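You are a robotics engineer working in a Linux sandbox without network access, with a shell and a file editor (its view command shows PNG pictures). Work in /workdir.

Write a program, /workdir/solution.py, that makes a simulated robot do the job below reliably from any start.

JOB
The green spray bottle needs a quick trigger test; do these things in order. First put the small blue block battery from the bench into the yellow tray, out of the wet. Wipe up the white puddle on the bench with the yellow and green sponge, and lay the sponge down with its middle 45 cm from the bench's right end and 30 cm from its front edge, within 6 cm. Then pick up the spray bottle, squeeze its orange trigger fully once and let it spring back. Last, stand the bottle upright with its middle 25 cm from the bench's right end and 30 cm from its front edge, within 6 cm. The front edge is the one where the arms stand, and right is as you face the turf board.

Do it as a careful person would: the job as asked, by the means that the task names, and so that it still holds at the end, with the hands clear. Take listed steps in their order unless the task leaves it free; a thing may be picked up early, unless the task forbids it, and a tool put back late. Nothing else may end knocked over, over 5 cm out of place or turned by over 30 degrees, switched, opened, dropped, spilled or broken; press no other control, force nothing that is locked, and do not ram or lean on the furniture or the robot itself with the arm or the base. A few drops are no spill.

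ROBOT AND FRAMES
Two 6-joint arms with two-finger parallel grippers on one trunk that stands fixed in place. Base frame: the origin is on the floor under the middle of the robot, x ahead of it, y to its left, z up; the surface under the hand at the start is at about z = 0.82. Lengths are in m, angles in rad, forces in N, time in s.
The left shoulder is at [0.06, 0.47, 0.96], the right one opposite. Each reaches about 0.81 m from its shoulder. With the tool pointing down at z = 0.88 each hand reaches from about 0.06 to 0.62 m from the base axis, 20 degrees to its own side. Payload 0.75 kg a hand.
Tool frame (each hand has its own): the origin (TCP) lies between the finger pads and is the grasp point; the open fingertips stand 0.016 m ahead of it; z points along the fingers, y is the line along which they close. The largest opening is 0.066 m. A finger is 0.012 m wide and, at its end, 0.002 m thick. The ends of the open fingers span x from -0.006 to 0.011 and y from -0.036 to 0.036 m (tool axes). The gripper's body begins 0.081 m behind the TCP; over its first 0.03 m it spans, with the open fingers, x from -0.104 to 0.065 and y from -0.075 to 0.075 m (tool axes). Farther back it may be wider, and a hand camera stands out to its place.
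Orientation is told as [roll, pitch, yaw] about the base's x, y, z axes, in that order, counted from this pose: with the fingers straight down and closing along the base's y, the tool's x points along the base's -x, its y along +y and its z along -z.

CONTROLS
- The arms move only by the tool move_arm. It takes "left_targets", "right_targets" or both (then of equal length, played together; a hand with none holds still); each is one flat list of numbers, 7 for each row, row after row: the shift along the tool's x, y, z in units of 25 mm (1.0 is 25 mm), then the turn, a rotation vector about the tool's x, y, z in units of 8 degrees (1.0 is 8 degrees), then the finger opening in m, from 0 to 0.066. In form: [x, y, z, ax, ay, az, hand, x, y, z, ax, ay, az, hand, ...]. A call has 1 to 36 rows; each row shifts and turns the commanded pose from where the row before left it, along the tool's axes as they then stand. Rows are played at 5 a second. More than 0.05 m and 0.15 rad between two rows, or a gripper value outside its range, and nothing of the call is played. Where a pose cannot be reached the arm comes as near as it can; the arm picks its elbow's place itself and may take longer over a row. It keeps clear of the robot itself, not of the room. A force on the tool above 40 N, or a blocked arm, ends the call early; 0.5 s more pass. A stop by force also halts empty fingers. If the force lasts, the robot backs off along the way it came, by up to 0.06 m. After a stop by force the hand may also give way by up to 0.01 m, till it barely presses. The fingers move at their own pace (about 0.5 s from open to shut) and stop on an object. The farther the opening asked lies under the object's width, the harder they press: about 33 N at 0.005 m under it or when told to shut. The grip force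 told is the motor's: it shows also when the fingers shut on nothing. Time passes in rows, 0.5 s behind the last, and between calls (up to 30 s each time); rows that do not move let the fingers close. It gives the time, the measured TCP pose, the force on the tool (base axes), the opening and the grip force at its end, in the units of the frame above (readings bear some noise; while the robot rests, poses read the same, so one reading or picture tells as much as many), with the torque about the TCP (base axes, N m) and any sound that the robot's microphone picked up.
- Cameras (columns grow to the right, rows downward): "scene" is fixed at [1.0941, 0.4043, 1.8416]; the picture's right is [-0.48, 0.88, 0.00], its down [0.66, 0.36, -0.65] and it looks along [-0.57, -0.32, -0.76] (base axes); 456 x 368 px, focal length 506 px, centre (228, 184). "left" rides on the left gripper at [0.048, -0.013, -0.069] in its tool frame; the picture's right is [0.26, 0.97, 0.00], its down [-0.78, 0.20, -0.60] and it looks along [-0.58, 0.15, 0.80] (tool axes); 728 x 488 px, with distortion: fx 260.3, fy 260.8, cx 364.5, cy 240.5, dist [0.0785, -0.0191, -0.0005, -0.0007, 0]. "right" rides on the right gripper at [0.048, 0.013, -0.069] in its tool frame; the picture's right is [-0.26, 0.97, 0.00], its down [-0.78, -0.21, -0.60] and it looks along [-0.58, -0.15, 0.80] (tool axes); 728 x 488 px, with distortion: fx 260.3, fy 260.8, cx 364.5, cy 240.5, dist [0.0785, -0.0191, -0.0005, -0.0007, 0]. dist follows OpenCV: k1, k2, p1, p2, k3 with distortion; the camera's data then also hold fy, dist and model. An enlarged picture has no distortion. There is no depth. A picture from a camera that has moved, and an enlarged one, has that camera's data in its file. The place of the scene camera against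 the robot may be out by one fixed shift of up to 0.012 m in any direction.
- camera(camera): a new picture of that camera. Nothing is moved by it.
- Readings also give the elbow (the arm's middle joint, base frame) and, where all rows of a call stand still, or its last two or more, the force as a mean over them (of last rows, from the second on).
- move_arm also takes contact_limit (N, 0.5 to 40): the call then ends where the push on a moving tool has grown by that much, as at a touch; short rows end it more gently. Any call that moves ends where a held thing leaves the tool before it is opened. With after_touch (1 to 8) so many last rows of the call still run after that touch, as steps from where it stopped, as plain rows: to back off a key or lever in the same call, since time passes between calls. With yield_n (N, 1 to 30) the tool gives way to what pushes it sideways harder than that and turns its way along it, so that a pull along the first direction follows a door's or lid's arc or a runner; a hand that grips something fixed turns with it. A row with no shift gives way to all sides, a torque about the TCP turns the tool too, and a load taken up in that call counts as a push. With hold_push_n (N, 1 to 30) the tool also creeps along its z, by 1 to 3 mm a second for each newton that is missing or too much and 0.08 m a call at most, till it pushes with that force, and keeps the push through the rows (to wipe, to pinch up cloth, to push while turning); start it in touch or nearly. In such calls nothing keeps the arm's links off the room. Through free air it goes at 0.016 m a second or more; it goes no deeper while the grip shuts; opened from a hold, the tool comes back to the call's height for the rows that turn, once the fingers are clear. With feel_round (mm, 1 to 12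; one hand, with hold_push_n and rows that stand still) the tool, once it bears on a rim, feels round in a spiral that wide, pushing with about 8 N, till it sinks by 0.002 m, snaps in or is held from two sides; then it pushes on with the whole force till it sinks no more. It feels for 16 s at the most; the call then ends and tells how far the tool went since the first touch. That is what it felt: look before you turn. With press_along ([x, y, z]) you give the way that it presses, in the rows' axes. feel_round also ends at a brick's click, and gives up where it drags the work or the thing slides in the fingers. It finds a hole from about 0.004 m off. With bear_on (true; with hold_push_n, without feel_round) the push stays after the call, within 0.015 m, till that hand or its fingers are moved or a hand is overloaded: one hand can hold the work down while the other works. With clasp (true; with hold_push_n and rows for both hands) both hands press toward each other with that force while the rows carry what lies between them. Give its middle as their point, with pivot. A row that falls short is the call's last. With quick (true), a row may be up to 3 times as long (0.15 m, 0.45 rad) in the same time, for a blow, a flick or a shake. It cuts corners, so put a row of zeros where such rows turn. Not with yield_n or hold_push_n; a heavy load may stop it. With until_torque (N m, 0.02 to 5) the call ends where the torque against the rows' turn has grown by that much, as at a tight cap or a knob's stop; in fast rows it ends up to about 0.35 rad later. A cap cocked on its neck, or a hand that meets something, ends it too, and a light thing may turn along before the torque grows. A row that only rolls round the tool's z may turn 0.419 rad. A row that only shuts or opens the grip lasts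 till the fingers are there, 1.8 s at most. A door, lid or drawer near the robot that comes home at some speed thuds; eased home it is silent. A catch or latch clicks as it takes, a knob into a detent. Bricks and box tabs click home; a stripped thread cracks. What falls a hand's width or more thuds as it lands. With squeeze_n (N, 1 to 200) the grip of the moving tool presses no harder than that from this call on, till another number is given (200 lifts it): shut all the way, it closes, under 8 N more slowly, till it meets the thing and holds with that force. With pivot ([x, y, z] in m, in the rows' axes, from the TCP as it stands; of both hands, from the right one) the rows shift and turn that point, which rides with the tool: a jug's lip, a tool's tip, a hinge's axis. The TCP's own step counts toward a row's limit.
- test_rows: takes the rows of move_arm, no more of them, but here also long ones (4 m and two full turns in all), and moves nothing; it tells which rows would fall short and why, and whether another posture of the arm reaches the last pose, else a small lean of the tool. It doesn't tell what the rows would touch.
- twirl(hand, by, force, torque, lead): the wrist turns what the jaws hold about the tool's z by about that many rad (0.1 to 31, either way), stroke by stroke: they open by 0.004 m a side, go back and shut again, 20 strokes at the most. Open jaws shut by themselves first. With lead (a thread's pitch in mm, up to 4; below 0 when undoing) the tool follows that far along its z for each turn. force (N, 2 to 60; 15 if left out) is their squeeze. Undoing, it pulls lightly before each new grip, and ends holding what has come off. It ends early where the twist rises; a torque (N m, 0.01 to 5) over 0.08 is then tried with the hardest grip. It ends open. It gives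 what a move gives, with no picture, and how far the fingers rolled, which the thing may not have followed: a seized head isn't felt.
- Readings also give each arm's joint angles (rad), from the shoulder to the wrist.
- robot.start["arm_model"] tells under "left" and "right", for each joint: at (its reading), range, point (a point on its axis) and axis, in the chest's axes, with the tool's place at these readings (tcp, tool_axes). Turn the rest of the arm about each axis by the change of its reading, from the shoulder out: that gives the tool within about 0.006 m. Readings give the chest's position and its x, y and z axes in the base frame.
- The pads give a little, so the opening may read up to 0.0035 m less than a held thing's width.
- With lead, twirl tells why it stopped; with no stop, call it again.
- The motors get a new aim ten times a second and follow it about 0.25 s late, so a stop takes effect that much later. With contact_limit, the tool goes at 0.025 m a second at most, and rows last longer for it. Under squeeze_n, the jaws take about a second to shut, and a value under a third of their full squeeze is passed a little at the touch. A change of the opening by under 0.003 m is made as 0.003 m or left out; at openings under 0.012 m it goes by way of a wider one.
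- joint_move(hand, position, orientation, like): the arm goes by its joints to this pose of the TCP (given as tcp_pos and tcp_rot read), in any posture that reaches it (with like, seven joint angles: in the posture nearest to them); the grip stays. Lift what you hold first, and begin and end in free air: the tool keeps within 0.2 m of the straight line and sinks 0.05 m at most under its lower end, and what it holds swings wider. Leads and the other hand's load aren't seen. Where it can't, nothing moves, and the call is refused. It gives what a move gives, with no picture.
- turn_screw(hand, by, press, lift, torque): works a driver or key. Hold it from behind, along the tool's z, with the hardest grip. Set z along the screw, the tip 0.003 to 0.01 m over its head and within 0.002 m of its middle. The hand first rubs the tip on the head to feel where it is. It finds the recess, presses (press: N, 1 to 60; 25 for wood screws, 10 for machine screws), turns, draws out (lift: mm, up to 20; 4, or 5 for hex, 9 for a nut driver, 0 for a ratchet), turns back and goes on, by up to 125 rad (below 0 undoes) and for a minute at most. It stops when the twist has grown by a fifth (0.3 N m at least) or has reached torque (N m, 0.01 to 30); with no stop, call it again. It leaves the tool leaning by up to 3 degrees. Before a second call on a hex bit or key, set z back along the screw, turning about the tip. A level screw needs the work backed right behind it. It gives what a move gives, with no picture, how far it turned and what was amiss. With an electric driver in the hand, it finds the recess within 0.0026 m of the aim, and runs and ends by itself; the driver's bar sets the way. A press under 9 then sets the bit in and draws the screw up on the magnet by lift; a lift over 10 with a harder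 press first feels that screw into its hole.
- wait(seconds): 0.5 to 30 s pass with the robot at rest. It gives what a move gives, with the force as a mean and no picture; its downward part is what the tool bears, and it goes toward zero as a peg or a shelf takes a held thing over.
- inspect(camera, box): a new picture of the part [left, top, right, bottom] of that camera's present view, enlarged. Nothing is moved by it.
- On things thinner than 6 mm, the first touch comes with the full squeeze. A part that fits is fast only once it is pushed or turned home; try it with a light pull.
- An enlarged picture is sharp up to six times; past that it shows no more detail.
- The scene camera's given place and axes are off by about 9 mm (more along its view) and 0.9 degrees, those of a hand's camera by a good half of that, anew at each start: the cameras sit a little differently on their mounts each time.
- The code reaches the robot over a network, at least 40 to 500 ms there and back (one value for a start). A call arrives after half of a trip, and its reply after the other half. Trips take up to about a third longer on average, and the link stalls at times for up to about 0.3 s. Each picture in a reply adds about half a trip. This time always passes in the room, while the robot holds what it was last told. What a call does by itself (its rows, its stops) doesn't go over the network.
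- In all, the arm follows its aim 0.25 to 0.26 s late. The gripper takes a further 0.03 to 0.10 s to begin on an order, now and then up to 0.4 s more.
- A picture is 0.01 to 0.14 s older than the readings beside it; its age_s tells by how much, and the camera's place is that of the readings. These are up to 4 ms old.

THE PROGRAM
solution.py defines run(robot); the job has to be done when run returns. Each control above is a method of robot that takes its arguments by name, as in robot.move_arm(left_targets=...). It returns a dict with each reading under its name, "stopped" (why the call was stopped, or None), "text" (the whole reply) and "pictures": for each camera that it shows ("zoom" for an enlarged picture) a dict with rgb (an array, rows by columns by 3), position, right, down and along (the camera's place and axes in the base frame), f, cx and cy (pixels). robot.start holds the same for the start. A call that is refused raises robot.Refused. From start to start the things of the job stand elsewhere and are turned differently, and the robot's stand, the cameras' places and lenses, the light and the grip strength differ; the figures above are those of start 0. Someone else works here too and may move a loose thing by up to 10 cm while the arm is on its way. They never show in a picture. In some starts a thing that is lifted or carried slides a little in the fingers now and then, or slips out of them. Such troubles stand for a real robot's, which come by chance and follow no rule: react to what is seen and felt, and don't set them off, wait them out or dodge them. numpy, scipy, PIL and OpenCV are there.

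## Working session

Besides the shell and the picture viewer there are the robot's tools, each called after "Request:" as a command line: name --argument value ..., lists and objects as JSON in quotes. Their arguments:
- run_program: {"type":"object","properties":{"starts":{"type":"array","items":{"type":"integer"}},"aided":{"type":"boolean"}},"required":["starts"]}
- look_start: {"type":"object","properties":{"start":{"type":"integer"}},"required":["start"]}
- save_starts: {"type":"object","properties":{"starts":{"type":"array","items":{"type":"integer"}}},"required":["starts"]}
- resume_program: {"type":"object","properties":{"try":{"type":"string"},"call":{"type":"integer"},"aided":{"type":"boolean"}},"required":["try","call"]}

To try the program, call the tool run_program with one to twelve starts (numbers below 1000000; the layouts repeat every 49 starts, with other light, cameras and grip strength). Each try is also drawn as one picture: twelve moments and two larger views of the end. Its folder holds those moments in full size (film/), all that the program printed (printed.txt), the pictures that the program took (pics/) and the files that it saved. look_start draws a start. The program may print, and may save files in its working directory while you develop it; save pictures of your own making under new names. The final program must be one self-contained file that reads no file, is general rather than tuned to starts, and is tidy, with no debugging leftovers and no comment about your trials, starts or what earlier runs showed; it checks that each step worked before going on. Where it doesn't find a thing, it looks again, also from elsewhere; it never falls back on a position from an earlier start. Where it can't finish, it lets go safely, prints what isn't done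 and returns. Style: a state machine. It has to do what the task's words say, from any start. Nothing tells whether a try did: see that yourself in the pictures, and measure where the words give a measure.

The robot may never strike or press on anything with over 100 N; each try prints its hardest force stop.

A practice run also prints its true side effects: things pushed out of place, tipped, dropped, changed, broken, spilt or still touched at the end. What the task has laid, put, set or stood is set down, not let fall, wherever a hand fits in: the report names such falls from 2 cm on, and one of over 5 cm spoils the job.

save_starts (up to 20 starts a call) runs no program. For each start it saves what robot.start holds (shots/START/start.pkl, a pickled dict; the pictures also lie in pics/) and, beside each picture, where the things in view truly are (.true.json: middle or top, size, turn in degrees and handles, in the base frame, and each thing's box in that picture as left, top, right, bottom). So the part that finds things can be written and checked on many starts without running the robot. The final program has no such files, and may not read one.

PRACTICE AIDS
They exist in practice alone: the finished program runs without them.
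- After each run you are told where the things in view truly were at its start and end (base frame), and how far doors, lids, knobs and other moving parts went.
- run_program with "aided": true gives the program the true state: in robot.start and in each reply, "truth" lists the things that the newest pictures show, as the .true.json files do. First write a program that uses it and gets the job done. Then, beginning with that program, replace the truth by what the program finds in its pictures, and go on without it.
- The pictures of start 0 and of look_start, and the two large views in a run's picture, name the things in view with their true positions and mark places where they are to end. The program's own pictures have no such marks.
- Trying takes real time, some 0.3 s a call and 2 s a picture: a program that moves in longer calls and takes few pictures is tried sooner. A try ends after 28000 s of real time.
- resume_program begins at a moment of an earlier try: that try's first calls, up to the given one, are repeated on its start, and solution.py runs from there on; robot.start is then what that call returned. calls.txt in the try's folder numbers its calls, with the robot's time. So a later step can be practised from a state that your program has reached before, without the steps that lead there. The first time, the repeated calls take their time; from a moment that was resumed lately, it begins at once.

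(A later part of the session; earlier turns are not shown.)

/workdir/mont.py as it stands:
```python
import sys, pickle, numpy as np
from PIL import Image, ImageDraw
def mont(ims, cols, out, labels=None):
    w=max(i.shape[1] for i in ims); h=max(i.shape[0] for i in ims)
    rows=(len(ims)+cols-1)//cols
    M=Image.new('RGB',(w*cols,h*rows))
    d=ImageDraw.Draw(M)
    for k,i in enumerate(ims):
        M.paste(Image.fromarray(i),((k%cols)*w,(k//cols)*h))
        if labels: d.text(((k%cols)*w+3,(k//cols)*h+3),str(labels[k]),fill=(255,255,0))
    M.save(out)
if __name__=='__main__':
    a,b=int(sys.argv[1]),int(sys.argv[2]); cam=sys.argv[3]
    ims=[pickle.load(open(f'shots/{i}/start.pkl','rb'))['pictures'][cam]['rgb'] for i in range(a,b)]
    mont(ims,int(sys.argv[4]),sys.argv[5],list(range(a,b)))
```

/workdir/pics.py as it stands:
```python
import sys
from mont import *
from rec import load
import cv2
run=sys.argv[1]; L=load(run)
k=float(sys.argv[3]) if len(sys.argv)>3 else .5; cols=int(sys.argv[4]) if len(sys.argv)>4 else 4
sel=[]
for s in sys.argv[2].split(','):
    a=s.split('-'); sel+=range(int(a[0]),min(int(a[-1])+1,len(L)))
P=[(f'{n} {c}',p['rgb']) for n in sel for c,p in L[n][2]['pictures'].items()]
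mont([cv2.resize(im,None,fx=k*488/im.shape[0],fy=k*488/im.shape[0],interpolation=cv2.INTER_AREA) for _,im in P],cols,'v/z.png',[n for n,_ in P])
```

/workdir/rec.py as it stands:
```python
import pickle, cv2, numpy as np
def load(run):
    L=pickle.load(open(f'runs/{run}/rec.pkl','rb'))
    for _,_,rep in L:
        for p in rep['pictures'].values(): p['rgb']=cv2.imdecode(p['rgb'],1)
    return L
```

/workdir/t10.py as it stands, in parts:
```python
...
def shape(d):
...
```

Request:
run_program --starts '[106,107,109,110,113,114,115,116,117,118,119,120]'

```text
start 106: the program ran to its end; ended at 271 s after 155 calls; force stops 0; side effects: none; picture: runs/021_start106/film.png
truly, at the start (base frame, m): block battery middle [0.454, 0.185, 0.828], turned -30.0 degrees; samples tray middle [0.437, 0.318, 0.84], turned -175.0 degrees; sponge middle [0.339, 0.115, 0.836]; small spray bottle trigger middle [0.286, -0.261, 1.0], turned to -0.0 degrees (shut 0.0, open 20.0); small spray bottle middle [0.258, -0.25, 0.932], turned 159.0 degrees; barbed end stop middle [0.401, 0.285, 0.831], turned 175.0 degrees; barbed joiner middle [0.47, 0.289, 0.831], turned -167.0 degrees; barbed tee middle [0.407, 0.338, 0.831], turned -175.0 degrees; barbed elbow middle [0.473, 0.344, 0.831], turned -175.0 degrees; catch cup middle [0.677, 0.14, 0.868], turned -90.0 degrees; sprinkler cap with the green nozzle middle [0.692, 0.035, 0.911], turned -90.0 degrees; pipe offcut middle [0.362, 0.45, 0.828], turned -90.0 degrees; sprinkler cap with the brown nozzle middle [0.687, -0.035, 0.946], turned -90.0 degrees; sprinkler riser with the green nozzle middle [0.692, 0.035, 0.882], slid to -0.0 (shut 0.0, open 0.045); sprinkler riser with the brown nozzle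 middle [0.687, -0.035, 0.9], slid to -0.0 (shut 0.0, open 0.08); catch cup middle [0.687, 0.24, 0.868], turned -90.0 degrees
truly, at the end (base frame, m): block battery middle [0.446, 0.322, 0.831], turned 109.0 degrees; samples tray middle [0.437, 0.321, 0.84], turned -175.0 degrees; sponge middle [0.497, 0.051, 0.836]; bench top top [0.565, 0.37, 0.82], turned -90.0 degrees; small spray bottle trigger middle [0.527, -0.137, 1.0], turned to -0.0 degrees (shut 0.0, open 20.0); small spray bottle middle [0.5, -0.152, 0.932], turned -150.0 degrees; pipe offcut middle [0.362, 0.45, 0.828], turned -90.0 degrees; barbed tee middle [0.408, 0.339, 0.831], turned -175.0 degrees; barbed end stop middle [0.402, 0.287, 0.831], turned 175.0 degrees; barbed elbow middle [0.474, 0.345, 0.831], turned -174.0 degrees; barbed joiner middle [0.471, 0.29, 0.831], turned -167.0 degrees; measuring jug middle [0.31, 0.685, 0.892], turned -90.0 degrees
truly, parts that move: small spray bottle trigger turns from 0 (shut) to 20 (open) degrees: -0 at the start, -0 to 20 on the way, -0 at the end; sprinkler riser with the green nozzle slides from 0 (shut) to 45 (open) mm: -0 at the start, -0 to -0 on the way, -0 at the end; sprinkler riser with the brown nozzle slides from 0 (shut) to 80 (open) mm: -0 at the start, -0 to -0 on the way, -0 at the end

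start 107: the program ran to its end; ended at 292 s after 188 calls; force stops 0; side effects: none; picture: runs/021_start107/film.png
truly, at the start (base frame, m): block battery middle [0.493, 0.14, 0.828], turned 176.0 degrees; samples tray middle [0.546, 0.303, 0.84], turned -170.0 degrees; sponge middle [0.368, 0.266, 0.836]; small spray bottle trigger middle [0.355, -0.156, 1.0], turned to -0.0 degrees (shut 0.0, open 20.0); small spray bottle middle [0.35, -0.125, 0.932], turned 98.0 degrees; barbed end stop middle [0.513, 0.267, 0.831], turned 180.0 degrees; barbed tee middle [0.515, 0.321, 0.831], turned -170.0 degrees; barbed joiner middle [0.581, 0.276, 0.831], turned -162.0 degrees; barbed elbow middle [0.58, 0.332, 0.831], turned -170.0 degrees; pipe offcut middle [0.414, 0.5, 0.828], turned -90.0 degrees
truly, at the end (base frame, m): block battery middle [0.555, 0.306, 0.831], turned -155.0 degrees; samples tray middle [0.548, 0.301, 0.84], turned -170.0 degrees; sponge middle [0.541, 0.094, 0.836]; bench top top [0.615, 0.42, 0.82], turned -90.0 degrees; small spray bottle trigger middle [0.552, -0.085, 1.0], turned to -0.0 degrees (shut 0.0, open 20.0); small spray bottle middle [0.531, -0.107, 0.932], turned -134.0 degrees; pipe offcut middle [0.414, 0.5, 0.828], turned -90.0 degrees; barbed tee middle [0.517, 0.319, 0.831], turned -170.0 degrees; barbed end stop middle [0.515, 0.266, 0.831], turned 180.0 degrees; barbed elbow middle [0.582, 0.33, 0.831], turned -170.0 degrees; barbed joiner middle [0.583, 0.275, 0.831], turned -162.0 degrees
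truly, parts that move: small spray bottle trigger turns from 0 (shut) to 20 (open) degrees: -0 at the start, -0 to 20 on the way, -0 at the end; sprinkler riser with the green nozzle slides from 0 (shut) to 45 (open) mm: -0 at the start, -0 to -0 on the way, -0 at the end; sprinkler riser with the brown nozzle slides from 0 (shut) to 80 (open) mm: -0 at the start, -0 to -0 on the way, -0 at the end; drip line bleed lever turns from 0 (shut) to 90 (open) degrees: 0 at the start, 0 to 0 on the way, 0 at the end; blue tap lever turns from 0 (shut) to 90 (open) degrees: 0 at the start, 0 to 0 on the way, 0 at the end
stand_bottle: no way was found to stand the bottle in its place

start 109: the program ran to its end; ended at 266 s after 184 calls; force stops 0; side effects: none; picture: runs/021_start109/film.png
truly, at the start (base frame, m): block battery middle [0.61, 0.119, 0.828], turned -144.0 degrees; samples tray middle [0.557, 0.285, 0.84], turned -40.0 degrees; sponge middle [0.283, 0.164, 0.836]; bench top top [0.615, 0.37, 0.82], turned -90.0 degrees; small spray bottle trigger middle [0.29, -0.117, 1.0], turned to -0.0 degrees (shut 0.0, open 20.0); small spray bottle middle [0.288, -0.087, 0.932], turned 93.0 degrees; measuring jug middle [0.36, 0.685, 0.892], turned -90.0 degrees; insulating tape middle [0.545, 0.685, 0.829], turned -90.0 degrees; cross screwdriver middle [0.545, 0.87, 0.835], turned -86.0 degrees; sprinkler cap with the brown nozzle middle [0.718, -0.035, 0.946], turned -90.0 degrees; pipe offcut middle [0.393, 0.45, 0.828], turned -90.0 degrees; filter head middle [0.713, -0.13, 0.917], turned -90.0 degrees; sprinkler riser with the brown nozzle middle [0.718, -0.035, 0.9], slid to -0.0 (shut 0.0, open 0.08); tall pop-up sprinkler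 middle [0.718, -0.035, 0.88], turned -90.0 degrees; sprinkler cap with the green nozzle middle [0.723, 0.035, 0.911], turned -90.0 degrees; filter bowl middle [0.713, -0.13, 0.861], turned -90.0 degrees
truly, at the end (base frame, m): block battery middle [0.558, 0.293, 0.831], turned -97.0 degrees; samples tray middle [0.56, 0.284, 0.84], turned -40.0 degrees; sponge middle [0.548, 0.064, 0.836]; bench top top [0.615, 0.37, 0.82], turned -90.0 degrees; small spray bottle trigger middle [0.502, -0.165, 1.0], turned to -0.0 degrees (shut 0.0, open 20.0); small spray bottle middle [0.528, -0.149, 0.932], turned 31.0 degrees; pipe offcut middle [0.393, 0.45, 0.828], turned -90.0 degrees; measuring jug middle [0.36, 0.685, 0.892], turned -90.0 degrees; barbed elbow middle [0.516, 0.291, 0.831], turned -40.0 degrees; barbed joiner middle [0.557, 0.328, 0.831], turned -32.0 degrees; barbed tee middle [0.566, 0.248, 0.831], turned -40.0 degrees
truly, parts that move: small spray bottle trigger turns from 0 (shut) to 20 (open) degrees: -0 at the start, -0 to 20 on the way, -0 at the end; sprinkler riser with the brown nozzle slides from 0 (shut) to 80 (open) mm: -0 at the start, -0 to -0 on the way, -0 at the end; sprinkler riser with the green nozzle slides from 0 (shut) to 45 (open) mm: -0 at the start, -0 to -0 on the way, -0 at the end; drip line bleed lever turns from 0 (shut) to 90 (open) degrees: 0 at the start, 0 to 0 on the way, 0 at the end
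stand_bottle: no way was found to stand the bottle in its place

start 110: the program ran to its end; ended at 252 s after 151 calls; force stops 0; side effects: none; picture: runs/021_start110/film.png
truly, at the start (base frame, m): block battery middle [0.552, 0.005, 0.828], turned 11.0 degrees; samples tray middle [0.465, 0.371, 0.84], turned 12.0 degrees; sponge middle [0.372, 0.214, 0.836]; small spray bottle trigger middle [0.271, -0.041, 1.0], turned to -0.0 degrees (shut 0.0, open 20.0); small spray bottle middle [0.282, -0.07, 0.932], turned -69.0 degrees; barbed elbow middle [0.433, 0.341, 0.831], turned 12.0 degrees; barbed tee middle [0.497, 0.354, 0.831], turned 12.0 degrees; barbed joiner middle [0.429, 0.396, 0.831], turned 20.0 degrees; filter head middle [0.677, -0.08, 0.917], turned -90.0 degrees; sprinkler cap with the brown nozzle middle [0.682, 0.015, 0.946], turned -90.0 degrees; barbed end stop middle [0.497, 0.408, 0.831], turned 2.0 degrees; sprinkler riser with the brown nozzle middle [0.682, 0.015, 0.9], slid to -0.0 (shut 0.0, open 0.08); filter bowl middle [0.677, -0.08, 0.861], turned -90.0 degrees; tall pop-up sprinkler middle [0.682, 0.015, 0.88], turned -90.0 degrees; catch cup middle [0.672, 0.19, 0.868], turned -90.0 degrees; sprinkler cap with the green nozzle middle [0.687, 0.085, 0.911], turned -90.0 degrees
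truly, at the end (base frame, m): block battery middle [0.463, 0.369, 0.831], turned 12.0 degrees; samples tray middle [0.467, 0.37, 0.84], turned 12.0 degrees; sponge middle [0.485, 0.09, 0.836]; bench top top [0.565, 0.42, 0.82], turned -90.0 degrees; small spray bottle trigger middle [0.519, -0.076, 1.0], turned to -0.0 degrees (shut 0.0, open 20.0); small spray bottle middle [0.497, -0.098, 0.932], turned -135.0 degrees; pipe offcut middle [0.357, 0.5, 0.828], turned -90.0 degrees; barbed joiner middle [0.431, 0.395, 0.831], turned 20.0 degrees; barbed elbow middle [0.434, 0.339, 0.831], turned 12.0 degrees; barbed end stop middle [0.499, 0.407, 0.831], turned 2.0 degrees; barbed tee middle [0.499, 0.353, 0.831], turned 12.0 degrees
truly, parts that move: small spray bottle trigger turns from 0 (shut) to 20 (open) degrees: -0 at the start, -0 to 20 on the way, -0 at the end; sprinkler riser with the brown nozzle slides from 0 (shut) to 80 (open) mm: -0 at the start, -0 to -0 on the way, -0 at the end; sprinkler riser with the green nozzle slides from 0 (shut) to 45 (open) mm: -0 at the start, -0 to -0 on the way, -0 at the end; blue tap lever turns from 0 (shut) to 90 (open) degrees: 0 at the start, 0 to 0 on the way, 0 at the end

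start 113: the program ran to its end; ended at 257 s after 157 calls; force stops 0; side effects: none; picture: runs/021_start113/film.png
truly, at the start (base frame, m): block battery middle [0.491, 0.142, 0.828], turned 107.0 degrees; samples tray middle [0.565, 0.272, 0.84], turned 0.0 degrees; sponge middle [0.321, 0.173, 0.836]; bench top top [0.615, 0.37, 0.82], turned -90.0 degrees; small spray bottle trigger middle [0.418, -0.169, 1.0], turned to -0.0 degrees (shut 0.0, open 20.0); small spray bottle middle [0.436, -0.194, 0.932], turned -54.0 degrees; barbed elbow middle [0.527, 0.249, 0.831], turned 0.0 degrees; barbed joiner middle [0.535, 0.304, 0.831], turned 8.0 degrees; barbed tee middle [0.593, 0.249, 0.831], turned 0.0 degrees; pipe offcut middle [0.397, 0.45, 0.828], turned -90.0 degrees; barbed end stop middle [0.604, 0.302, 0.831], turned -10.0 degrees; filter head middle [0.717, -0.13, 0.917], turned -90.0 degrees; sprinkler cap with the brown nozzle middle [0.722, -0.035, 0.946], turned -90.0 degrees; sprinkler riser with the brown nozzle middle [0.722, -0.035, 0.9], slid to -0.0 (shut 0.0, open 0.08); filter bowl middle [0.717, -0.13, 0.861], turned -90.0 degrees; tall pop-up sprinkler middle [0.722, -0.035, 0.88], turned -90.0 degrees
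truly, at the end (base frame, m): block battery middle [0.554, 0.266, 0.831], turned 104.0 degrees; samples tray middle [0.566, 0.271, 0.84], turned 0.0 degrees; sponge middle [0.537, 0.045, 0.836]; bench top top [0.615, 0.37, 0.82], turned -90.0 degrees; small spray bottle trigger middle [0.569, -0.12, 1.0], turned to -0.0 degrees (shut 0.0, open 20.0); small spray bottle middle [0.543, -0.137, 0.933], turned -148.0 degrees; pipe offcut middle [0.397, 0.45, 0.828], turned -90.0 degrees; barbed joiner middle [0.536, 0.303, 0.831], turned 8.0 degrees; barbed elbow middle [0.528, 0.248, 0.831], turned 0.0 degrees; barbed end stop middle [0.605, 0.301, 0.831], turned -10.0 degrees
truly, parts that move: small spray bottle trigger turns from 0 (shut) to 20 (open) degrees: -0 at the start, -0 to 20 on the way, -0 at the end; sprinkler riser with the brown nozzle slides from 0 (shut) to 80 (open) mm: -0 at the start, -0 to -0 on the way, -0 at the end; sprinkler riser with the green nozzle slides from 0 (shut) to 45 (open) mm: -0 at the start, -0 to -0 on the way, -0 at the end; drip line bleed lever turns from 0 (shut) to 90 (open) degrees: 0 at the start, 0 to 0 on the way, 0 at the end

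start 114: the program ran to its end; ended at 338 s after 184 calls; force stops 0; side effects: none; picture: runs/021_start114/film.png
truly, at the start (base frame, m): block battery middle [0.517, 0.109, 0.828], turned -7.0 degrees; samples tray middle [0.591, 0.239, 0.84], turned 101.0 degrees; sponge middle [0.3, 0.199, 0.836]; small spray bottle trigger middle [0.327, -0.179, 1.0], turned to -0.0 degrees (shut 0.0, open 20.0); small spray bottle middle [0.331, -0.21, 0.932], turned -83.0 degrees; barbed joiner middle [0.565, 0.203, 0.831], turned 109.0 degrees; barbed end stop middle [0.555, 0.272, 0.831], turned 91.0 degrees; barbed elbow middle [0.621, 0.206, 0.831], turned 101.0 degrees
truly, at the end (base frame, m): block battery middle [0.595, 0.224, 0.831], turned 174.0 degrees; samples tray middle [0.594, 0.239, 0.84], turned 101.0 degrees; sponge middle [0.538, 0.043, 0.836]; bench top top [0.615, 0.37, 0.82], turned -90.0 degrees; small spray bottle trigger middle [0.573, -0.128, 1.0], turned to -0.0 degrees (shut 0.0, open 20.0); small spray bottle middle [0.546, -0.144, 0.932], turned -150.0 degrees; pipe offcut middle [0.413, 0.45, 0.828], turned -90.0 degrees; measuring jug middle [0.36, 0.685, 0.892], turned -90.0 degrees; barbed end stop middle [0.56, 0.272, 0.831], turned 99.0 degrees
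truly, parts that move: small spray bottle trigger turns from 0 (shut) to 20 (open) degrees: -0 at the start, -0 to 20 on the way, -0 at the end; sprinkler riser with the brown nozzle slides from 0 (shut) to 80 (open) mm: -0 at the start, -0 to -0 on the way, -0 at the end; sprinkler riser with the green nozzle slides from 0 (shut) to 45 (open) mm: -0 at the start, -0 to -0 on the way, -0 at the end; drip line bleed lever turns from 0 (shut) to 90 (open) degrees: 0 at the start, 0 to 0 on the way, 0 at the end
stow_battery: the left arm stopped in row 16 (left hand): the held thing left the tool; the commanded pose is now the measured one

start 115: the program ran to its end; ended at 346 s after 172 calls; force stops 0; side effects: none; picture: runs/021_start115/film.png
truly, at the start (base frame, m): block battery middle [0.516, -0.091, 0.828], turned -19.0 degrees; samples tray middle [0.514, 0.284, 0.84], turned -58.0 degrees; sponge middle [0.408, 0.098, 0.836]; small spray bottle trigger middle [0.405, -0.281, 1.0], turned to -0.0 degrees (shut 0.0, open 20.0); small spray bottle middle [0.435, -0.284, 0.932], turned -6.0 degrees; barbed tee middle [0.51, 0.248, 0.831], turned -58.0 degrees; barbed elbow middle [0.474, 0.304, 0.831], turned -58.0 degrees; barbed end stop middle [0.56, 0.267, 0.831], turned -68.0 degrees; barbed joiner middle [0.525, 0.326, 0.831], turned -50.0 degrees; pipe offcut middle [0.38, 0.4, 0.828], turned -90.0 degrees; catch cup middle [0.695, 0.09, 0.868], turned -90.0 degrees; sprinkler cap with the green nozzle middle [0.71, -0.015, 0.911], turned -90.0 degrees; catch cup middle [0.705, 0.19, 0.868], turned -90.0 degrees; sprinkler riser with the green nozzle middle [0.71, -0.015, 0.882], slid to -0.0 (shut 0.0, open 0.045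); sprinkler cap with the brown nozzle middle [0.705, -0.085, 0.946], turned -90.0 degrees; short pop-up sprinkler middle [0.71, -0.015, 0.862], turned -90.0 degrees
truly, at the end (base frame, m): block battery middle [0.505, 0.295, 0.831], turned -164.0 degrees; samples tray middle [0.515, 0.284, 0.84], turned -58.0 degrees; sponge middle [0.535, -0.004, 0.836]; bench top top [0.615, 0.32, 0.82], turned -90.0 degrees; small spray bottle trigger middle [0.488, -0.217, 1.0], turned to -0.0 degrees (shut 0.0, open 20.0); small spray bottle middle [0.515, -0.202, 0.932], turned 30.0 degrees; pipe offcut middle [0.38, 0.4, 0.828], turned -90.0 degrees; barbed elbow middle [0.475, 0.303, 0.831], turned -58.0 degrees; barbed joiner middle [0.526, 0.326, 0.831], turned -50.0 degrees; barbed tee middle [0.511, 0.248, 0.831], turned -58.0 degrees; barbed end stop middle [0.561, 0.267, 0.831], turned -68.0 degrees
truly, parts that move: small spray bottle trigger turns from 0 (shut) to 20 (open) degrees: -0 at the start, -0 to 20 on the way, -0 at the end; sprinkler riser with the green nozzle slides from 0 (shut) to 45 (open) mm: -0 at the start, -0 to -0 on the way, -0 at the end; sprinkler riser with the brown nozzle slides from 0 (shut) to 80 (open) mm: -0 at the start, -0 to -0 on the way, -0 at the end

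start 116: the program ran to its end; ended at 296 s after 189 calls; force stops 0; side effects: none; picture: runs/021_start116/film.png
truly, at the start (base frame, m): block battery middle [0.531, -0.01, 0.828], turned -83.0 degrees; samples tray middle [0.484, 0.313, 0.84], turned 148.0 degrees; sponge middle [0.299, 0.123, 0.836]; bench top top [0.565, 0.37, 0.82], turned -90.0 degrees; small spray bottle trigger middle [0.258, -0.109, 1.0], turned to -0.0 degrees (shut 0.0, open 20.0); small spray bottle middle [0.249, -0.138, 0.932], turned -107.0 degrees; barbed end stop middle [0.435, 0.308, 0.831], turned 138.0 degrees; barbed joiner middle [0.493, 0.27, 0.831], turned 156.0 degrees; barbed tee middle [0.472, 0.347, 0.831], turned 148.0 degrees; barbed elbow middle [0.528, 0.313, 0.831], turned 148.0 degrees; sprinkler cap with the brown nozzle middle [0.688, -0.035, 0.946], turned -90.0 degrees
truly, at the end (base frame, m): block battery middle [0.496, 0.313, 0.831], turned -30.0 degrees; samples tray middle [0.486, 0.312, 0.84], turned 148.0 degrees; sponge middle [0.496, 0.052, 0.836]; bench top top [0.565, 0.37, 0.82], turned -90.0 degrees; small spray bottle trigger middle [0.521, -0.14, 1.0], turned to -0.0 degrees (shut 0.0, open 20.0); small spray bottle middle [0.494, -0.155, 0.932], turned -151.0 degrees; pipe offcut middle [0.363, 0.45, 0.828], turned -90.0 degrees; barbed end stop middle [0.438, 0.307, 0.831], turned 138.0 degrees; barbed tee middle [0.475, 0.347, 0.831], turned 152.0 degrees; barbed joiner middle [0.495, 0.269, 0.831], turned 156.0 degrees; barbed elbow middle [0.531, 0.312, 0.831], turned 148.0 degrees
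truly, parts that move: small spray bottle trigger turns from 0 (shut) to 20 (open) degrees: -0 at the start, -0 to 20 on the way, -0 at the end; sprinkler riser with the brown nozzle slides from 0 (shut) to 80 (open) mm: -0 at the start, -0 to -0 on the way, -0 at the end; sprinkler riser with the green nozzle slides from 0 (shut) to 45 (open) mm: -0 at the start, -0 to -0 on the way, -0 at the end
pick_bottle: the bottle has left the fingers

start 117: the program ran to its end; ended at 289 s after 194 calls; force stops 0; side effects: none; picture: runs/021_start117/film.png
truly, at the start (base frame, m): block battery middle [0.612, 0.096, 0.828], turned -100.0 degrees; samples tray middle [0.544, 0.301, 0.84], turned -157.0 degrees; sponge middle [0.352, 0.251, 0.836]; bench top top [0.615, 0.37, 0.82], turned -90.0 degrees; small spray bottle trigger middle [0.316, -0.164, 1.0], turned to -0.0 degrees (shut 0.0, open 20.0); small spray bottle middle [0.334, -0.188, 0.932], turned -53.0 degrees; barbed end stop middle [0.52, 0.258, 0.831], turned -167.0 degrees; barbed tee middle [0.509, 0.311, 0.831], turned -157.0 degrees; barbed joiner middle [0.584, 0.283, 0.831], turned -149.0 degrees; barbed elbow middle [0.57, 0.337, 0.831], turned -157.0 degrees; pipe offcut middle [0.409, 0.45, 0.828], turned -90.0 degrees; catch cup middle [0.724, 0.14, 0.868], turned -90.0 degrees; sprinkler cap with the green nozzle middle [0.739, 0.035, 0.911], turned -90.0 degrees
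truly, at the end (base frame, m): block battery middle [0.552, 0.304, 0.831], turned -140.0 degrees; samples tray middle [0.543, 0.3, 0.84], turned -157.0 degrees; sponge middle [0.545, 0.051, 0.836]; bench top top [0.615, 0.37, 0.82], turned -90.0 degrees; small spray bottle trigger middle [0.571, -0.137, 1.0], turned to -0.0 degrees (shut 0.0, open 20.0); small spray bottle middle [0.545, -0.153, 0.932], turned -149.0 degrees; pipe offcut middle [0.409, 0.45, 0.828], turned -90.0 degrees; barbed tee middle [0.509, 0.31, 0.831], turned -157.0 degrees; barbed end stop middle [0.519, 0.258, 0.831], turned -167.0 degrees; barbed elbow middle [0.569, 0.336, 0.831], turned -157.0 degrees; barbed joiner middle [0.584, 0.283, 0.831], turned -149.0 degrees
truly, parts that move: small spray bottle trigger turns from 0 (shut) to 20 (open) degrees: -0 at the start, -0 to 20 on the way, -0 at the end; sprinkler riser with the brown nozzle slides from 0 (shut) to 80 (open) mm: -0 at the start, -0 to -0 on the way, -0 at the end; sprinkler riser with the green nozzle slides from 0 (shut) to 45 (open) mm: -0 at the start, -0 to -0 on the way, -0 at the end; drip line bleed lever turns from 0 (shut) to 90 (open) degrees: 0 at the start, 0 to 0 on the way, 0 at the end; blue tap lever turns from 0 (shut) to 90 (open) degrees: 0 at the start, 0 to 0 on the way, 0 at the end
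pick_battery: the left arm stopped in row 6 (left hand): the held thing left the tool; the commanded pose is now the measured one
pick_battery: the battery is not in sight

start 118: the program ran to its end; ended at 681 s after 467 calls; force stops 0; side effects: none; picture: runs/021_start118/film.png
truly, at the start (base frame, m): block battery middle [0.582, -0.057, 0.828], turned 158.0 degrees; samples tray middle [0.58, 0.247, 0.84], turned -3.0 degrees; sponge middle [0.444, 0.091, 0.836]; bench top top [0.615, 0.27, 0.82], turned -90.0 degrees; small spray bottle trigger middle [0.273, -0.305, 1.0], turned to -0.0 degrees (shut 0.0, open 20.0); small spray bottle middle [0.278, -0.274, 0.932], turned 81.0 degrees; measuring jug middle [0.36, 0.585, 0.892], turned -90.0 degrees; insulating tape middle [0.545, 0.585, 0.829], turned -90.0 degrees; cross screwdriver middle [0.545, 0.77, 0.835], turned -86.0 degrees; station module middle [0.656, 0.63, 0.837], turned -93.0 degrees; station module middle [0.653, 0.76, 0.837], turned -96.0 degrees; station module middle [0.668, 0.694, 0.837], turned -76.0 degrees; pipe offcut middle [0.419, 0.35, 0.828], turned -90.0 degrees; station module middle [0.663, 0.825, 0.837], turned -82.0 degrees; filter head middle [0.739, -0.23, 0.917], turned -90.0 degrees; sprinkler cap with the brown nozzle middle [0.744, -0.135, 0.946], turned -90.0 degrees
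truly, at the end (base frame, m): block battery middle [0.569, 0.241, 0.831], turned -108.0 degrees; samples tray middle [0.579, 0.243, 0.84], turned -3.0 degrees; sponge middle [0.526, -0.03, 0.836]; bench top top [0.615, 0.27, 0.82], turned -90.0 degrees; small spray bottle trigger middle [0.273, -0.305, 1.0], turned to -0.0 degrees (shut 0.0, open 20.0); small spray bottle middle [0.278, -0.274, 0.932], turned 81.0 degrees; measuring jug middle [0.36, 0.585, 0.892], turned -90.0 degrees; pipe offcut middle [0.419, 0.35, 0.828], turned -90.0 degrees; barbed joiner middle [0.551, 0.278, 0.831], turned 5.0 degrees; barbed elbow middle [0.541, 0.224, 0.831], turned -2.0 degrees; insulating tape middle [0.545, 0.585, 0.829], turned -90.0 degrees
truly, parts that move: small spray bottle trigger turns from 0 (shut) to 20 (open) degrees: -0 at the start, -0 to -0 on the way, -0 at the end; sprinkler riser with the brown nozzle slides from 0 (shut) to 80 (open) mm: -0 at the start, -0 to -0 on the way, -0 at the end; sprinkler riser with the green nozzle slides from 0 (shut) to 45 (open) mm: -0 at the start, -0 to -0 on the way, -0 at the end
pick_battery: the battery is not in sight
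lay_sponge: the sponge is not in sight
lay_sponge: the sponge is not in sight
lay_sponge: the sponge is not in sight
pick_sponge: the sponge is not in sight
lay_sponge: the sponge is not in sight
lay_sponge: the sponge is not in sight
pick_sponge: the sponge is not in sight
pick_sponge: the sponge has left the fingers
lay_sponge: the sponge is not in sight
not done: lay the sponge in its place
not done: squeeze the trigger
not done: stand the bottle in its place

start 119: the program ran to its end; ended at 509 s after 276 calls; force stops 0; side effects: none; picture: runs/021_start119/film.png
truly, at the start (base frame, m): block battery middle [0.618, 0.178, 0.828], turned 91.0 degrees; samples tray middle [0.643, 0.385, 0.84], turned 80.0 degrees; sponge middle [0.365, 0.175, 0.836]; bench top top [0.665, 0.42, 0.82], turned -90.0 degrees; small spray bottle trigger middle [0.439, -0.12, 1.0], turned to -0.0 degrees (shut 0.0, open 20.0); small spray bottle middle [0.408, -0.115, 0.932], turned 172.0 degrees; barbed joiner middle [0.606, 0.361, 0.831], turned 88.0 degrees; pipe offcut middle [0.466, 0.5, 0.828], turned -90.0 degrees; barbed elbow middle [0.659, 0.344, 0.831], turned 80.0 degrees; barbed end stop middle [0.621, 0.429, 0.831], turned 70.0 degrees; barbed tee middle [0.67, 0.409, 0.831], turned 80.0 degrees
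truly, at the end (base frame, m): block battery middle [0.643, 0.376, 0.831], turned 93.0 degrees; samples tray middle [0.645, 0.385, 0.84], turned 80.0 degrees; sponge middle [0.598, 0.109, 0.836]; bench top top [0.665, 0.42, 0.82], turned -90.0 degrees; small spray bottle trigger middle [0.61, -0.1, 1.0], turned to -0.0 degrees (shut 0.0, open 20.0); small spray bottle middle [0.583, -0.115, 0.932], turned -151.0 degrees; pipe offcut middle [0.466, 0.5, 0.828], turned -90.0 degrees; barbed joiner middle [0.608, 0.361, 0.831], turned 88.0 degrees
truly, parts that move: small spray bottle trigger turns from 0 (shut) to 20 (open) degrees: -0 at the start, -0 to 20 on the way, -0 at the end; station one bleed lever turns from 0 (shut) to 90 (open) degrees: 0 at the start, 0 to 0 on the way, 0 at the end; sprinkler riser with the green nozzle slides from 0 (shut) to 45 (open) mm: -0 at the start, -0 to -0 on the way, -0 at the end; sprinkler riser with the brown nozzle slides from 0 (shut) to 80 (open) mm: -0 at the start, -0 to -0 on the way, -0 at the end; drip line bleed lever turns from 0 (shut) to 90 (open) degrees: 0 at the start, 0 to 0 on the way, 0 at the end; blue tap lever turns from 0 (shut) to 90 (open) degrees: 0 at the start, 0 to 0 on the way, 0 at the end
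lay_sponge: the sponge sticks between the fingers
recover: the sponge sticks between the fingers

start 120: the program ran to its end; ended at 295 s after 174 calls; force stops 0; side effects: none; picture: runs/021_start120/film.png
truly, at the start (base frame, m): block battery middle [0.512, 0.001, 0.828], turned -127.0 degrees; samples tray middle [0.515, 0.258, 0.84], turned 11.0 degrees; sponge middle [0.288, 0.143, 0.836]; bench top top [0.615, 0.32, 0.82], turned -90.0 degrees; small spray bottle trigger middle [0.286, -0.293, 1.0], turned to -0.0 degrees (shut 0.0, open 20.0); small spray bottle middle [0.317, -0.289, 0.932], turned 7.0 degrees; barbed elbow middle [0.482, 0.228, 0.831], turned 11.0 degrees; barbed joiner middle [0.48, 0.284, 0.831], turned 19.0 degrees; filter head middle [0.7, -0.18, 0.917], turned -90.0 degrees; sprinkler cap with the brown nozzle middle [0.705, -0.085, 0.946], turned -90.0 degrees; barbed tee middle [0.547, 0.241, 0.831], turned 11.0 degrees; sprinkler riser with the brown nozzle middle [0.705, -0.085, 0.9], slid to -0.0 (shut 0.0, open 0.08); filter bowl middle [0.7, -0.18, 0.861], turned -90.0 degrees; tall pop-up sprinkler middle [0.705, -0.085, 0.88], turned -90.0 degrees; pipe offcut middle [0.38, 0.4, 0.828], turned -90.0 degrees; barbed end stop middle [0.548, 0.294, 0.831], turned 1.0 degrees
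truly, at the end (base frame, m): block battery middle [0.509, 0.256, 0.831], turned -94.0 degrees; samples tray middle [0.516, 0.258, 0.84], turned 11.0 degrees; sponge middle [0.546, 0.0, 0.836]; bench top top [0.615, 0.32, 0.82], turned -90.0 degrees; small spray bottle trigger middle [0.554, -0.195, 1.0], turned to -0.0 degrees (shut 0.0, open 20.0); small spray bottle middle [0.528, -0.21, 0.932], turned -149.0 degrees; pipe offcut middle [0.38, 0.4, 0.828], turned -90.0 degrees; measuring jug middle [0.36, 0.635, 0.892], turned -90.0 degrees; barbed joiner middle [0.48, 0.283, 0.831], turned 19.0 degrees; barbed elbow middle [0.483, 0.228, 0.831], turned 11.0 degrees; barbed end stop middle [0.549, 0.294, 0.831], turned 1.0 degrees; barbed tee middle [0.548, 0.24, 0.831], turned 11.0 degrees
truly, parts that move: small spray bottle trigger turns from 0 (shut) to 20 (open) degrees: -0 at the start, -0 to 20 on the way, -0 at the end; sprinkler riser with the brown nozzle slides from 0 (shut) to 80 (open) mm: -0 at the start, -0 to -0 on the way, -0 at the end; sprinkler riser with the green nozzle slides from 0 (shut) to 45 (open) mm: -0 at the start, -0 to -0 on the way, -0 at the end
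pick_battery: the battery is not in sight
```

```bash
cd /workdir; grep -B14 -m1 "SETBACK lay_sponge" runs/021_start118/log.txt | cut -c1-150; grep -B4 -m1 "SETBACK pick_battery" runs/021_start118/log.txt runs/021_start120/log.txt -h| cut -c1-150; grep -B4 -A6 "SETBACK pick_battery the battery is not" runs/021_start117/log.txt | cut -c1-150; grep -h "^survey" runs/021_start118/log.txt | head -4| cut -c1-250
```

```text
  #138 221.9 l 4  [0.5204, -0.0298, 0.8687] F [0.4, -1.4, 4.7] w 0.045 5.7 
  #139 223.1 l 3  [0.5204, -0.0282, 0.866] F [0.3, 0.0, 4.8] w 0.045 6.0 
  #140 224.7 l 5  [0.5206, -0.0279, 0.8553] F [4.6, -6.2, 5.9] w 0.045 5.5 
  #141 226.1 l 4  [0.5202, -0.0272, 0.8475] F [3.6, -3.6, 4.9] w 0.045 5.3 
  #142 227.4 l 4  [0.5201, -0.0276, 0.8419] F [-10.2, 13.6, 5.3] w 0.045 6.2 
  #143 228.8 l 4  [0.5211, -0.0286, 0.8396] F [2.9, -0.9, 7.8] w 0.046 6.9 
  #144 229.6 l 1  [0.5209, -0.0284, 0.8391] F [-4.0, 4.6, 5.6] w 0.046 6.5 
  #145 231.8 l 3  [0.5208, -0.0279, 0.839] F [-4.6, 2.8, -0.8] w 0.066 0.1 
  #146 234.2 l 9  [0.5196, -0.0297, 0.8733] F [-2.2, 3.3, -9.0] w 0.066 0.0 
  #147 235.6 l 3  [0.5193, -0.0309, 0.8764] F [3.6, -2.8, -7.2] w 0.044 0.2 
leave sponge False 0.044
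  #148 237.4 l 3  [0.5194, -0.031, 0.8768] F [5.2, -6.6, 0.9] w 0.066 0.0 
  #149 239.0 l 5  [0.5206, -0.0291, 0.9087] F [-1.7, 0.6, -8.8] w 0.066 0.1 
  #150 camera {'camera': 'left'}
SETBACK lay_sponge the sponge is not in sight
  #42 camera {'camera': 'left'}
locate battery [0.335 0.064] moved [-1.4  3.4] -1.7 score 9.4 err [ 2.  -1.5  5.7] [-2.6 -1.6 -0.5]
  #43 78.1 l 9  [0.3376, 0.0744, 0.8587] F [3.9, -2.2, 5.7] w 0.05 0.0 
  #44 camera {'camera': 'left'}
SETBACK pick_battery the battery is not in sight
--
  #18 camera {'camera': 'left'}
locate battery [ 0.514 -0.   ] moved [-2.9 -4.5] 0.328 score 8.9 err [-0.6 -0.7  4.7] [-1.6  0.3  2.3]
  #19 31.3 l 9  [0.5058, 0.0057, 0.8733] F [-14.5, 16.3, 2.9] w 0.05 0.0 
  #20 camera {'camera': 'left'}
SETBACK pick_battery the battery is not in sight
  #43 camera {'camera': 'left'}
locate battery [0.616 0.088] moved [-6.1 -7.9] 0.75 score 8.6 err [ 2.  -0.6  2.8] [-1.5  2.6  6.1]
  #44 65.9 l 8  [0.5981, 0.099, 0.852] F [-16.5, 13.6, 2.2] w 0.053 0.0 
  #45 camera {'camera': 'left'}
SETBACK pick_battery the battery is not in sight
  #46 67.5 l 3  [0.5991, 0.0985, 0.8526] F [-15.6, 13.2, 3.0] w 0.066 0.0 
  #47 69.5 l 7  [0.5823, 0.1061, 0.8878] F [18.5, -13.8, -5.1] w 0.066 0.1 
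  #48 73.3 l 16  [0.2697, 0.3999, 1.1092] F [0.2, -1.3, -9.4] w 0.066 0.1 
  #49 74.9 r 5  [0.2484, -0.3402, 1.09] F [-7.2, -6.0, -10.3] w 0.066 0.1 
  #50 camera {'camera': 'right'}
  #51 77.6 r 9  [0.4463, -0.211, 1.0714] F [-15.1, -9.9, -8.0] w 0.066 0.1 
survey {'battery': [0.583, -0.056, 67.267], 'tray': [0.583, 0.249, -3.737], 'sponge': [0.444, 0.094, 60.78], 'bottle': [0.277, -0.263, -99.69]} [3, 4, 4, 1] 0.238 -0.498 (733, [0.378, -0.098]) [[0.0026, 0.1, -1.1, -0.1, True], [0.003, -1.8, -0.7, -0.
survey {'battery': [0.318, 0.13, 63.07], 'tray': [0.587, 0.247, -3.471], 'sponge': [0.449, 0.092, 60.846], 'bottle': [0.278, -0.262, -100.119]} [2, 3, 4, 2] 0.238 -0.498 (733, [0.378, -0.098]) [[0.0034, -0.4, -1.6, -0.3, True], [0.0051, -1.6, -0.9, -
survey {'tray': [0.583, 0.24, -3.174], 'sponge': [0.522, -0.035, 135.458], 'bottle': [0.279, -0.262, -100.181]} [3, 4, 2] 0.238 -0.498 (733, [0.378, -0.098]) [[0.0031, -0.5, -1.4, -0.3, True], [0.0054, -1.7, -0.7, -0.3, True]]
survey {'tray': [0.582, 0.24, -2.933], 'sponge': [0.524, -0.031, 124.228], 'bottle': [0.279, -0.261, -100.098]} [3, 4, 2] 0.238 -0.498 (733, [0.378, -0.098]) [[0.0026, -0.5, -1.4, -0.2, True], [0.0076, -1.5, -0.5, -0.2, True]]
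```

```bash
cd /workdir; grep -h "^survey" runs/021_start117/log.txt runs/021_start120/log.txt | cut -c1-90; python3 pics.py 021_start118 42,44,150 0.6 3; cp v/z.png v/a.png;  python3 pics.py 021_start117 43,45 0.6 2; cp v/z.png v/b.png; python3 pics.py 021_start120 18,20 0.6 2; python3 -c "
import cv2,numpy as np
a=cv2.imread('v/a.png'); b=np.hstack([cv2.imread('v/b.png'),cv2.imread('v/z.png')]); a=np.pad(a,((0,0),(0,b.shape[1]-a.shape[1]),(0,0))); cv2.imwrite('v/z.png',np.vstack([a,b]))"
```

```text
survey {'battery': [0.621, 0.098, 170.033], 'tray': [0.551, 0.304, 23.52], 'sponge': [0.35
survey {'battery': [0.622, 0.096, 169.983], 'tray': [0.551, 0.302, 23.842], 'sponge': [0.3
survey {'battery': [0.545, 0.088, -7.537], 'tray': [0.552, 0.302, 24.299], 'sponge': [0.35
survey {'tray': [0.546, 0.301, 23.602], 'sponge': [0.549, 0.052, 135.0], 'bottle': [0.544,
survey {'battery': [0.517, 0.004, 141.469], 'tray': [0.521, 0.261, -169.486], 'sponge': [0
survey {'battery': [0.454, -0.014, -34.741], 'tray': [0.521, 0.259, -169.508], 'sponge': [
survey {'tray': [0.52, 0.258, -169.481], 'sponge': [0.55, 0.0, 152.204], 'bottle': [0.525,
```

View /workdir/v/z.png

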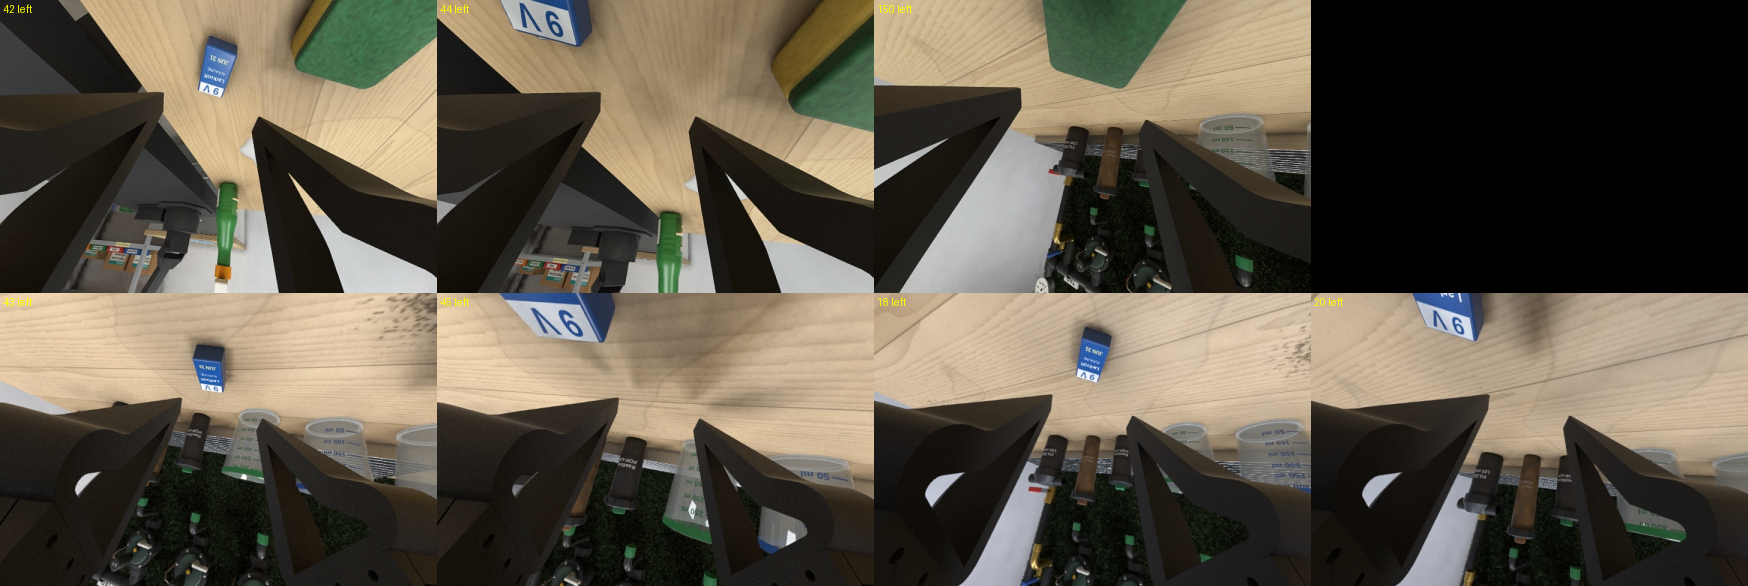

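```bash
cd /workdir; grep -B36 -A44 -m1 "SETBACK lay_sponge" runs/021_start119/log.txt | cut -c1-120 | grep -v camera
```

```text
  #109 196.8 r 11  [0.2704, -0.4001, 1.1093] F [8.1, 3.3, 3.9] w 0.066 0.0 
still wet 0 1.0
  #110 197.9 l 1  [0.5963, 0.1045, 0.8826] F [-12.1, 8.9, -0.2] w 0.043 4.6 
in hand sponge 0.519 [0.08  0.292 0.259] [ 0.78  -0.353 -0.127]
  #112 200.2 l 4  [0.5964, 0.1053, 0.8752] F [3.6, -4.9, 5.4] w 0.043 4.8 
  #113 201.7 l 3  [0.5966, 0.1066, 0.8714] F [-7.0, 4.1, 1.7] w 0.043 4.8 
  #114 203.6 l 5  [0.5973, 0.1067, 0.8634] F [4.8, -3.4, 5.4] w 0.043 4.7 
  #115 205.4 l 5  [0.5973, 0.1069, 0.8565] F [3.7, -3.1, 6.6] w 0.043 4.9 
  #116 207.3 l 5  [0.5978, 0.1059, 0.8525] F [2.9, -0.8, 6.9] w 0.044 4.7 
  #117 209.2 l 5  [0.5983, 0.105, 0.8494] F [3.4, -2.4, 10.3] w 0.044 5.6 
  #118 210.2 l 1  [0.598, 0.1053, 0.849] F [-5.9, 4.6, 5.0] w 0.044 5.5 
  #119 211.9 l 3  [0.5965, 0.106, 0.846] F [-5.5, 4.2, 2.9] w 0.066 0.1 
  #120 214.8 l 10  [0.5994, 0.1034, 0.8821] F [-2.3, 0.6, -9.0] w 0.066 0.0 
  #121 217.8 l 3  [0.601, 0.1021, 0.8884] F [6.2, -5.9, 1.5] w 0.045 4.8 ['stopped in row 3 (left hand): the held thing 
  #122 219.2 l 3  [0.6013, 0.1042, 0.894] F [24.0, -16.3, -2.0] w 0.045 5.2 
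leave sponge True 0.045
  #123 222.5 l 12  [0.5991, 0.1065, 0.857] F [-1.7, 3.3, 3.3] w 0.045 5.3 
  #124 224.2 l 3  [0.5988, 0.1067, 0.8549] F [-12.4, 10.3, 2.3] w 0.066 0.1 
  #125 226.8 l 9  [0.5998, 0.1068, 0.8914] F [3.5, -2.1, -8.4] w 0.066 0.1 
  #126 228.7 l 3  [0.5995, 0.1075, 0.8934] F [-0.9, 0.2, -9.0] w 0.043 3.5 
leave sponge True 0.043
  #127 231.8 l 11  [0.5992, 0.1065, 0.856] F [-14.5, 11.2, 2.9] w 0.043 4.1 
  #128 233.5 l 3  [0.5982, 0.1058, 0.8536] F [-2.8, 1.3, 4.7] w 0.066 0.1 
  #129 235.9 l 8  [0.5973, 0.1038, 0.8881] F [-1.3, 0.3, -10.0] w 0.066 0.5 
  #130 238.3 l 3  [0.5971, 0.102, 0.8921] F [-6.4, 4.2, -2.8] w 0.044 3.9 ['stopped in row 3 (left hand): the held thing
  #131 239.6 l 2  [0.599, 0.1012, 0.8958] F [-6.9, 5.9, -7.3] w 0.044 3.9 
leave sponge True 0.044
  #132 242.8 l 12  [0.6, 0.1053, 0.856] F [-4.9, 1.8, 5.0] w 0.044 3.5 
  #133 244.5 l 3  [0.6, 0.1058, 0.8538] F [-3.8, 1.8, 3.9] w 0.066 0.0 
  #134 247.0 l 8  [0.5999, 0.1044, 0.8858] F [2.9, -1.2, -8.8] w 0.066 0.0 
  #135 248.9 l 3  [0.5995, 0.1045, 0.8871] F [-0.3, -0.5, -8.2] w 0.043 3.9 
leave sponge True 0.043
  #136 251.7 l 10  [0.5996, 0.1053, 0.8552] F [-6.9, 5.4, 4.2] w 0.043 4.4 
  #137 253.4 l 3  [0.599, 0.1054, 0.8519] F [-9.3, 7.2, 3.2] w 0.066 0.5 
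SETBACK lay_sponge the sponge sticks between the fingers
  #138 256.1 l 9  [0.5995, 0.1047, 0.8861] F [-2.5, 0.6, -8.9] w 0.066 0.1 
  #139 258.1 l 3  [0.6001, 0.1036, 0.8912] F [-4.7, 3.1, 1.0] w 0.046 3.5 ['stopped in row 1 (left hand): the held thing
  #140 259.4 l 2  [0.6007, 0.1044, 0.8916] F [21.9, -15.6, -2.1] w 0.043 4.2 
leave sponge True 0.043
  #141 262.2 l 10  [0.6, 0.1053, 0.8574] F [5.6, -3.6, 5.4] w 0.043 4.2 
  #142 263.9 l 3  [0.5996, 0.1054, 0.8551] F [-5.2, 3.9, 3.1] w 0.066 0.0 
  #143 266.6 l 9  [0.5996, 0.1094, 0.8864] F [-1.6, 0.1, -9.0] w 0.066 0.0 
  #144 268.4 l 3  [0.5996, 0.11, 0.8887] F [-4.4, 2.9, 0.8] w 0.046 3.0 ['stopped in row 2 (left hand): the held thing l
  #145 269.9 l 3  [0.6014, 0.1089, 0.8937] F [-6.8, 4.8, -8.1] w 0.044 2.9 
leave sponge True 0.044
  #146 272.9 l 11  [0.6011, 0.1071, 0.8571] F [1.2, 0.8, 7.2] w 0.044 3.7 
  #147 274.6 l 3  [0.5989, 0.1062, 0.8528] F [3.8, -2.1, 5.8] w 0.066 0.3 
  #148 277.4 l 9  [0.5988, 0.1031, 0.8862] F [-0.2, 0.2, -9.1] w 0.066 0.4 
  #149 279.3 l 3  [0.5986, 0.1026, 0.8882] F [-4.7, 4.3, -2.5] w 0.043 3.8 ['stopped in row 1 (left hand): the held thin
  #150 280.8 l 3  [0.5987, 0.1033, 0.8882] F [-2.1, 1.9, -8.5] w 0.043 3.7 
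leave sponge True 0.043
  #151 283.6 l 10  [0.5997, 0.1059, 0.8564] F [4.7, -3.7, 7.3] w 0.044 4.1 
  #152 285.3 l 3  [0.599, 0.1067, 0.8543] F [2.8, -2.2, 6.8] w 0.066 0.2 
  #153 288.0 l 9  [0.5992, 0.1069, 0.8848] F [-1.1, 0.7, -9.1] w 0.066 0.6 
  #154 289.9 l 3  [0.599, 0.1061, 0.8877] F [-4.1, 2.5, 0.0] w 0.046 3.1 ['stopped in row 1 (left hand): the held thing 
  #155 291.4 l 3  [0.5995, 0.1065, 0.8878] F [9.5, -7.2, -4.7] w 0.043 3.4 
leave sponge True 0.043
  #156 294.2 l 10  [0.6001, 0.1063, 0.8568] F [5.2, -3.3, 7.0] w 0.043 4.4 
  #157 295.9 l 3  [0.5996, 0.1064, 0.8544] F [3.1, -1.2, 4.8] w 0.066 0.0 
SETBACK recover the sponge sticks between the fingers
  #158 298.6 l 9  [0.599, 0.1054, 0.8886] F [0.5, -0.9, -9.0] w 0.066 0.1 
  #159 300.4 l 3  [0.599, 0.1051, 0.8914] F [-4.6, 4.8, -1.3] w 0.044 3.8 ['stopped in row 2 (left hand): the held thing
  #160 301.9 l 3  [0.5994, 0.1054, 0.8917] F [2.3, -0.2, -6.6] w 0.044 3.7 
leave sponge True 0.044
  #161 304.8 l 10  [0.5991, 0.1057, 0.8582] F [3.5, -3.3, 6.3] w 0.044 4.2 
  #162 306.5 l 3  [0.5992, 0.1068, 0.855] F [-5.6, 5.1, 3.7] w 0.066 0.7 
  #163 309.1 l 9  [0.5997, 0.1086, 0.887] F [-1.6, 0.0, -8.5] w 0.066 0.3 
  #164 311.6 l 3  [0.5997, 0.1083, 0.8905] F [-6.2, 4.3, -0.1] w 0.045 3.6 ['stopped in row 3 (left hand): the held thin
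  #165 313.1 l 3  [0.6002, 0.1086, 0.8923] F [-3.5, 2.3, -5.7] w 0.045 3.3 
leave sponge True 0.045
  #166 315.9 l 10  [0.6012, 0.1082, 0.8582] F [5.1, -2.3, 6.2] w 0.045 3.5 
  #167 317.6 l 3  [0.6002, 0.1079, 0.8565] F [-0.2, 2.0, 4.7] w 0.066 0.2 
  #168 320.3 l 9  [0.6006, 0.1056, 0.8888] F [-1.2, 0.9, -9.9] w 0.066 0.3 
  #169 322.7 l 3  [0.6015, 0.1038, 0.8934] F [-5.9, 5.5, -2.7] w 0.043 3.6 ['stopped in row 3 (left hand): the held thin
  #170 323.9 l 2  [0.601, 0.1041, 0.8931] F [7.4, -5.8, -7.3] w 0.043 3.8 
leave sponge True 0.043
  #171 326.8 l 10  [0.5998, 0.1069, 0.8593] F [-1.5, 0.4, 6.1] w 0.043 4.2 
  #172 328.5 l 3  [0.5995, 0.1075, 0.8565] F [-6.3, 2.9, 2.9] w 0.066 0.0 
  #173 331.2 l 9  [0.6009, 0.1074, 0.8896] F [3.4, -1.5, -7.3] w 0.066 0.0 
```

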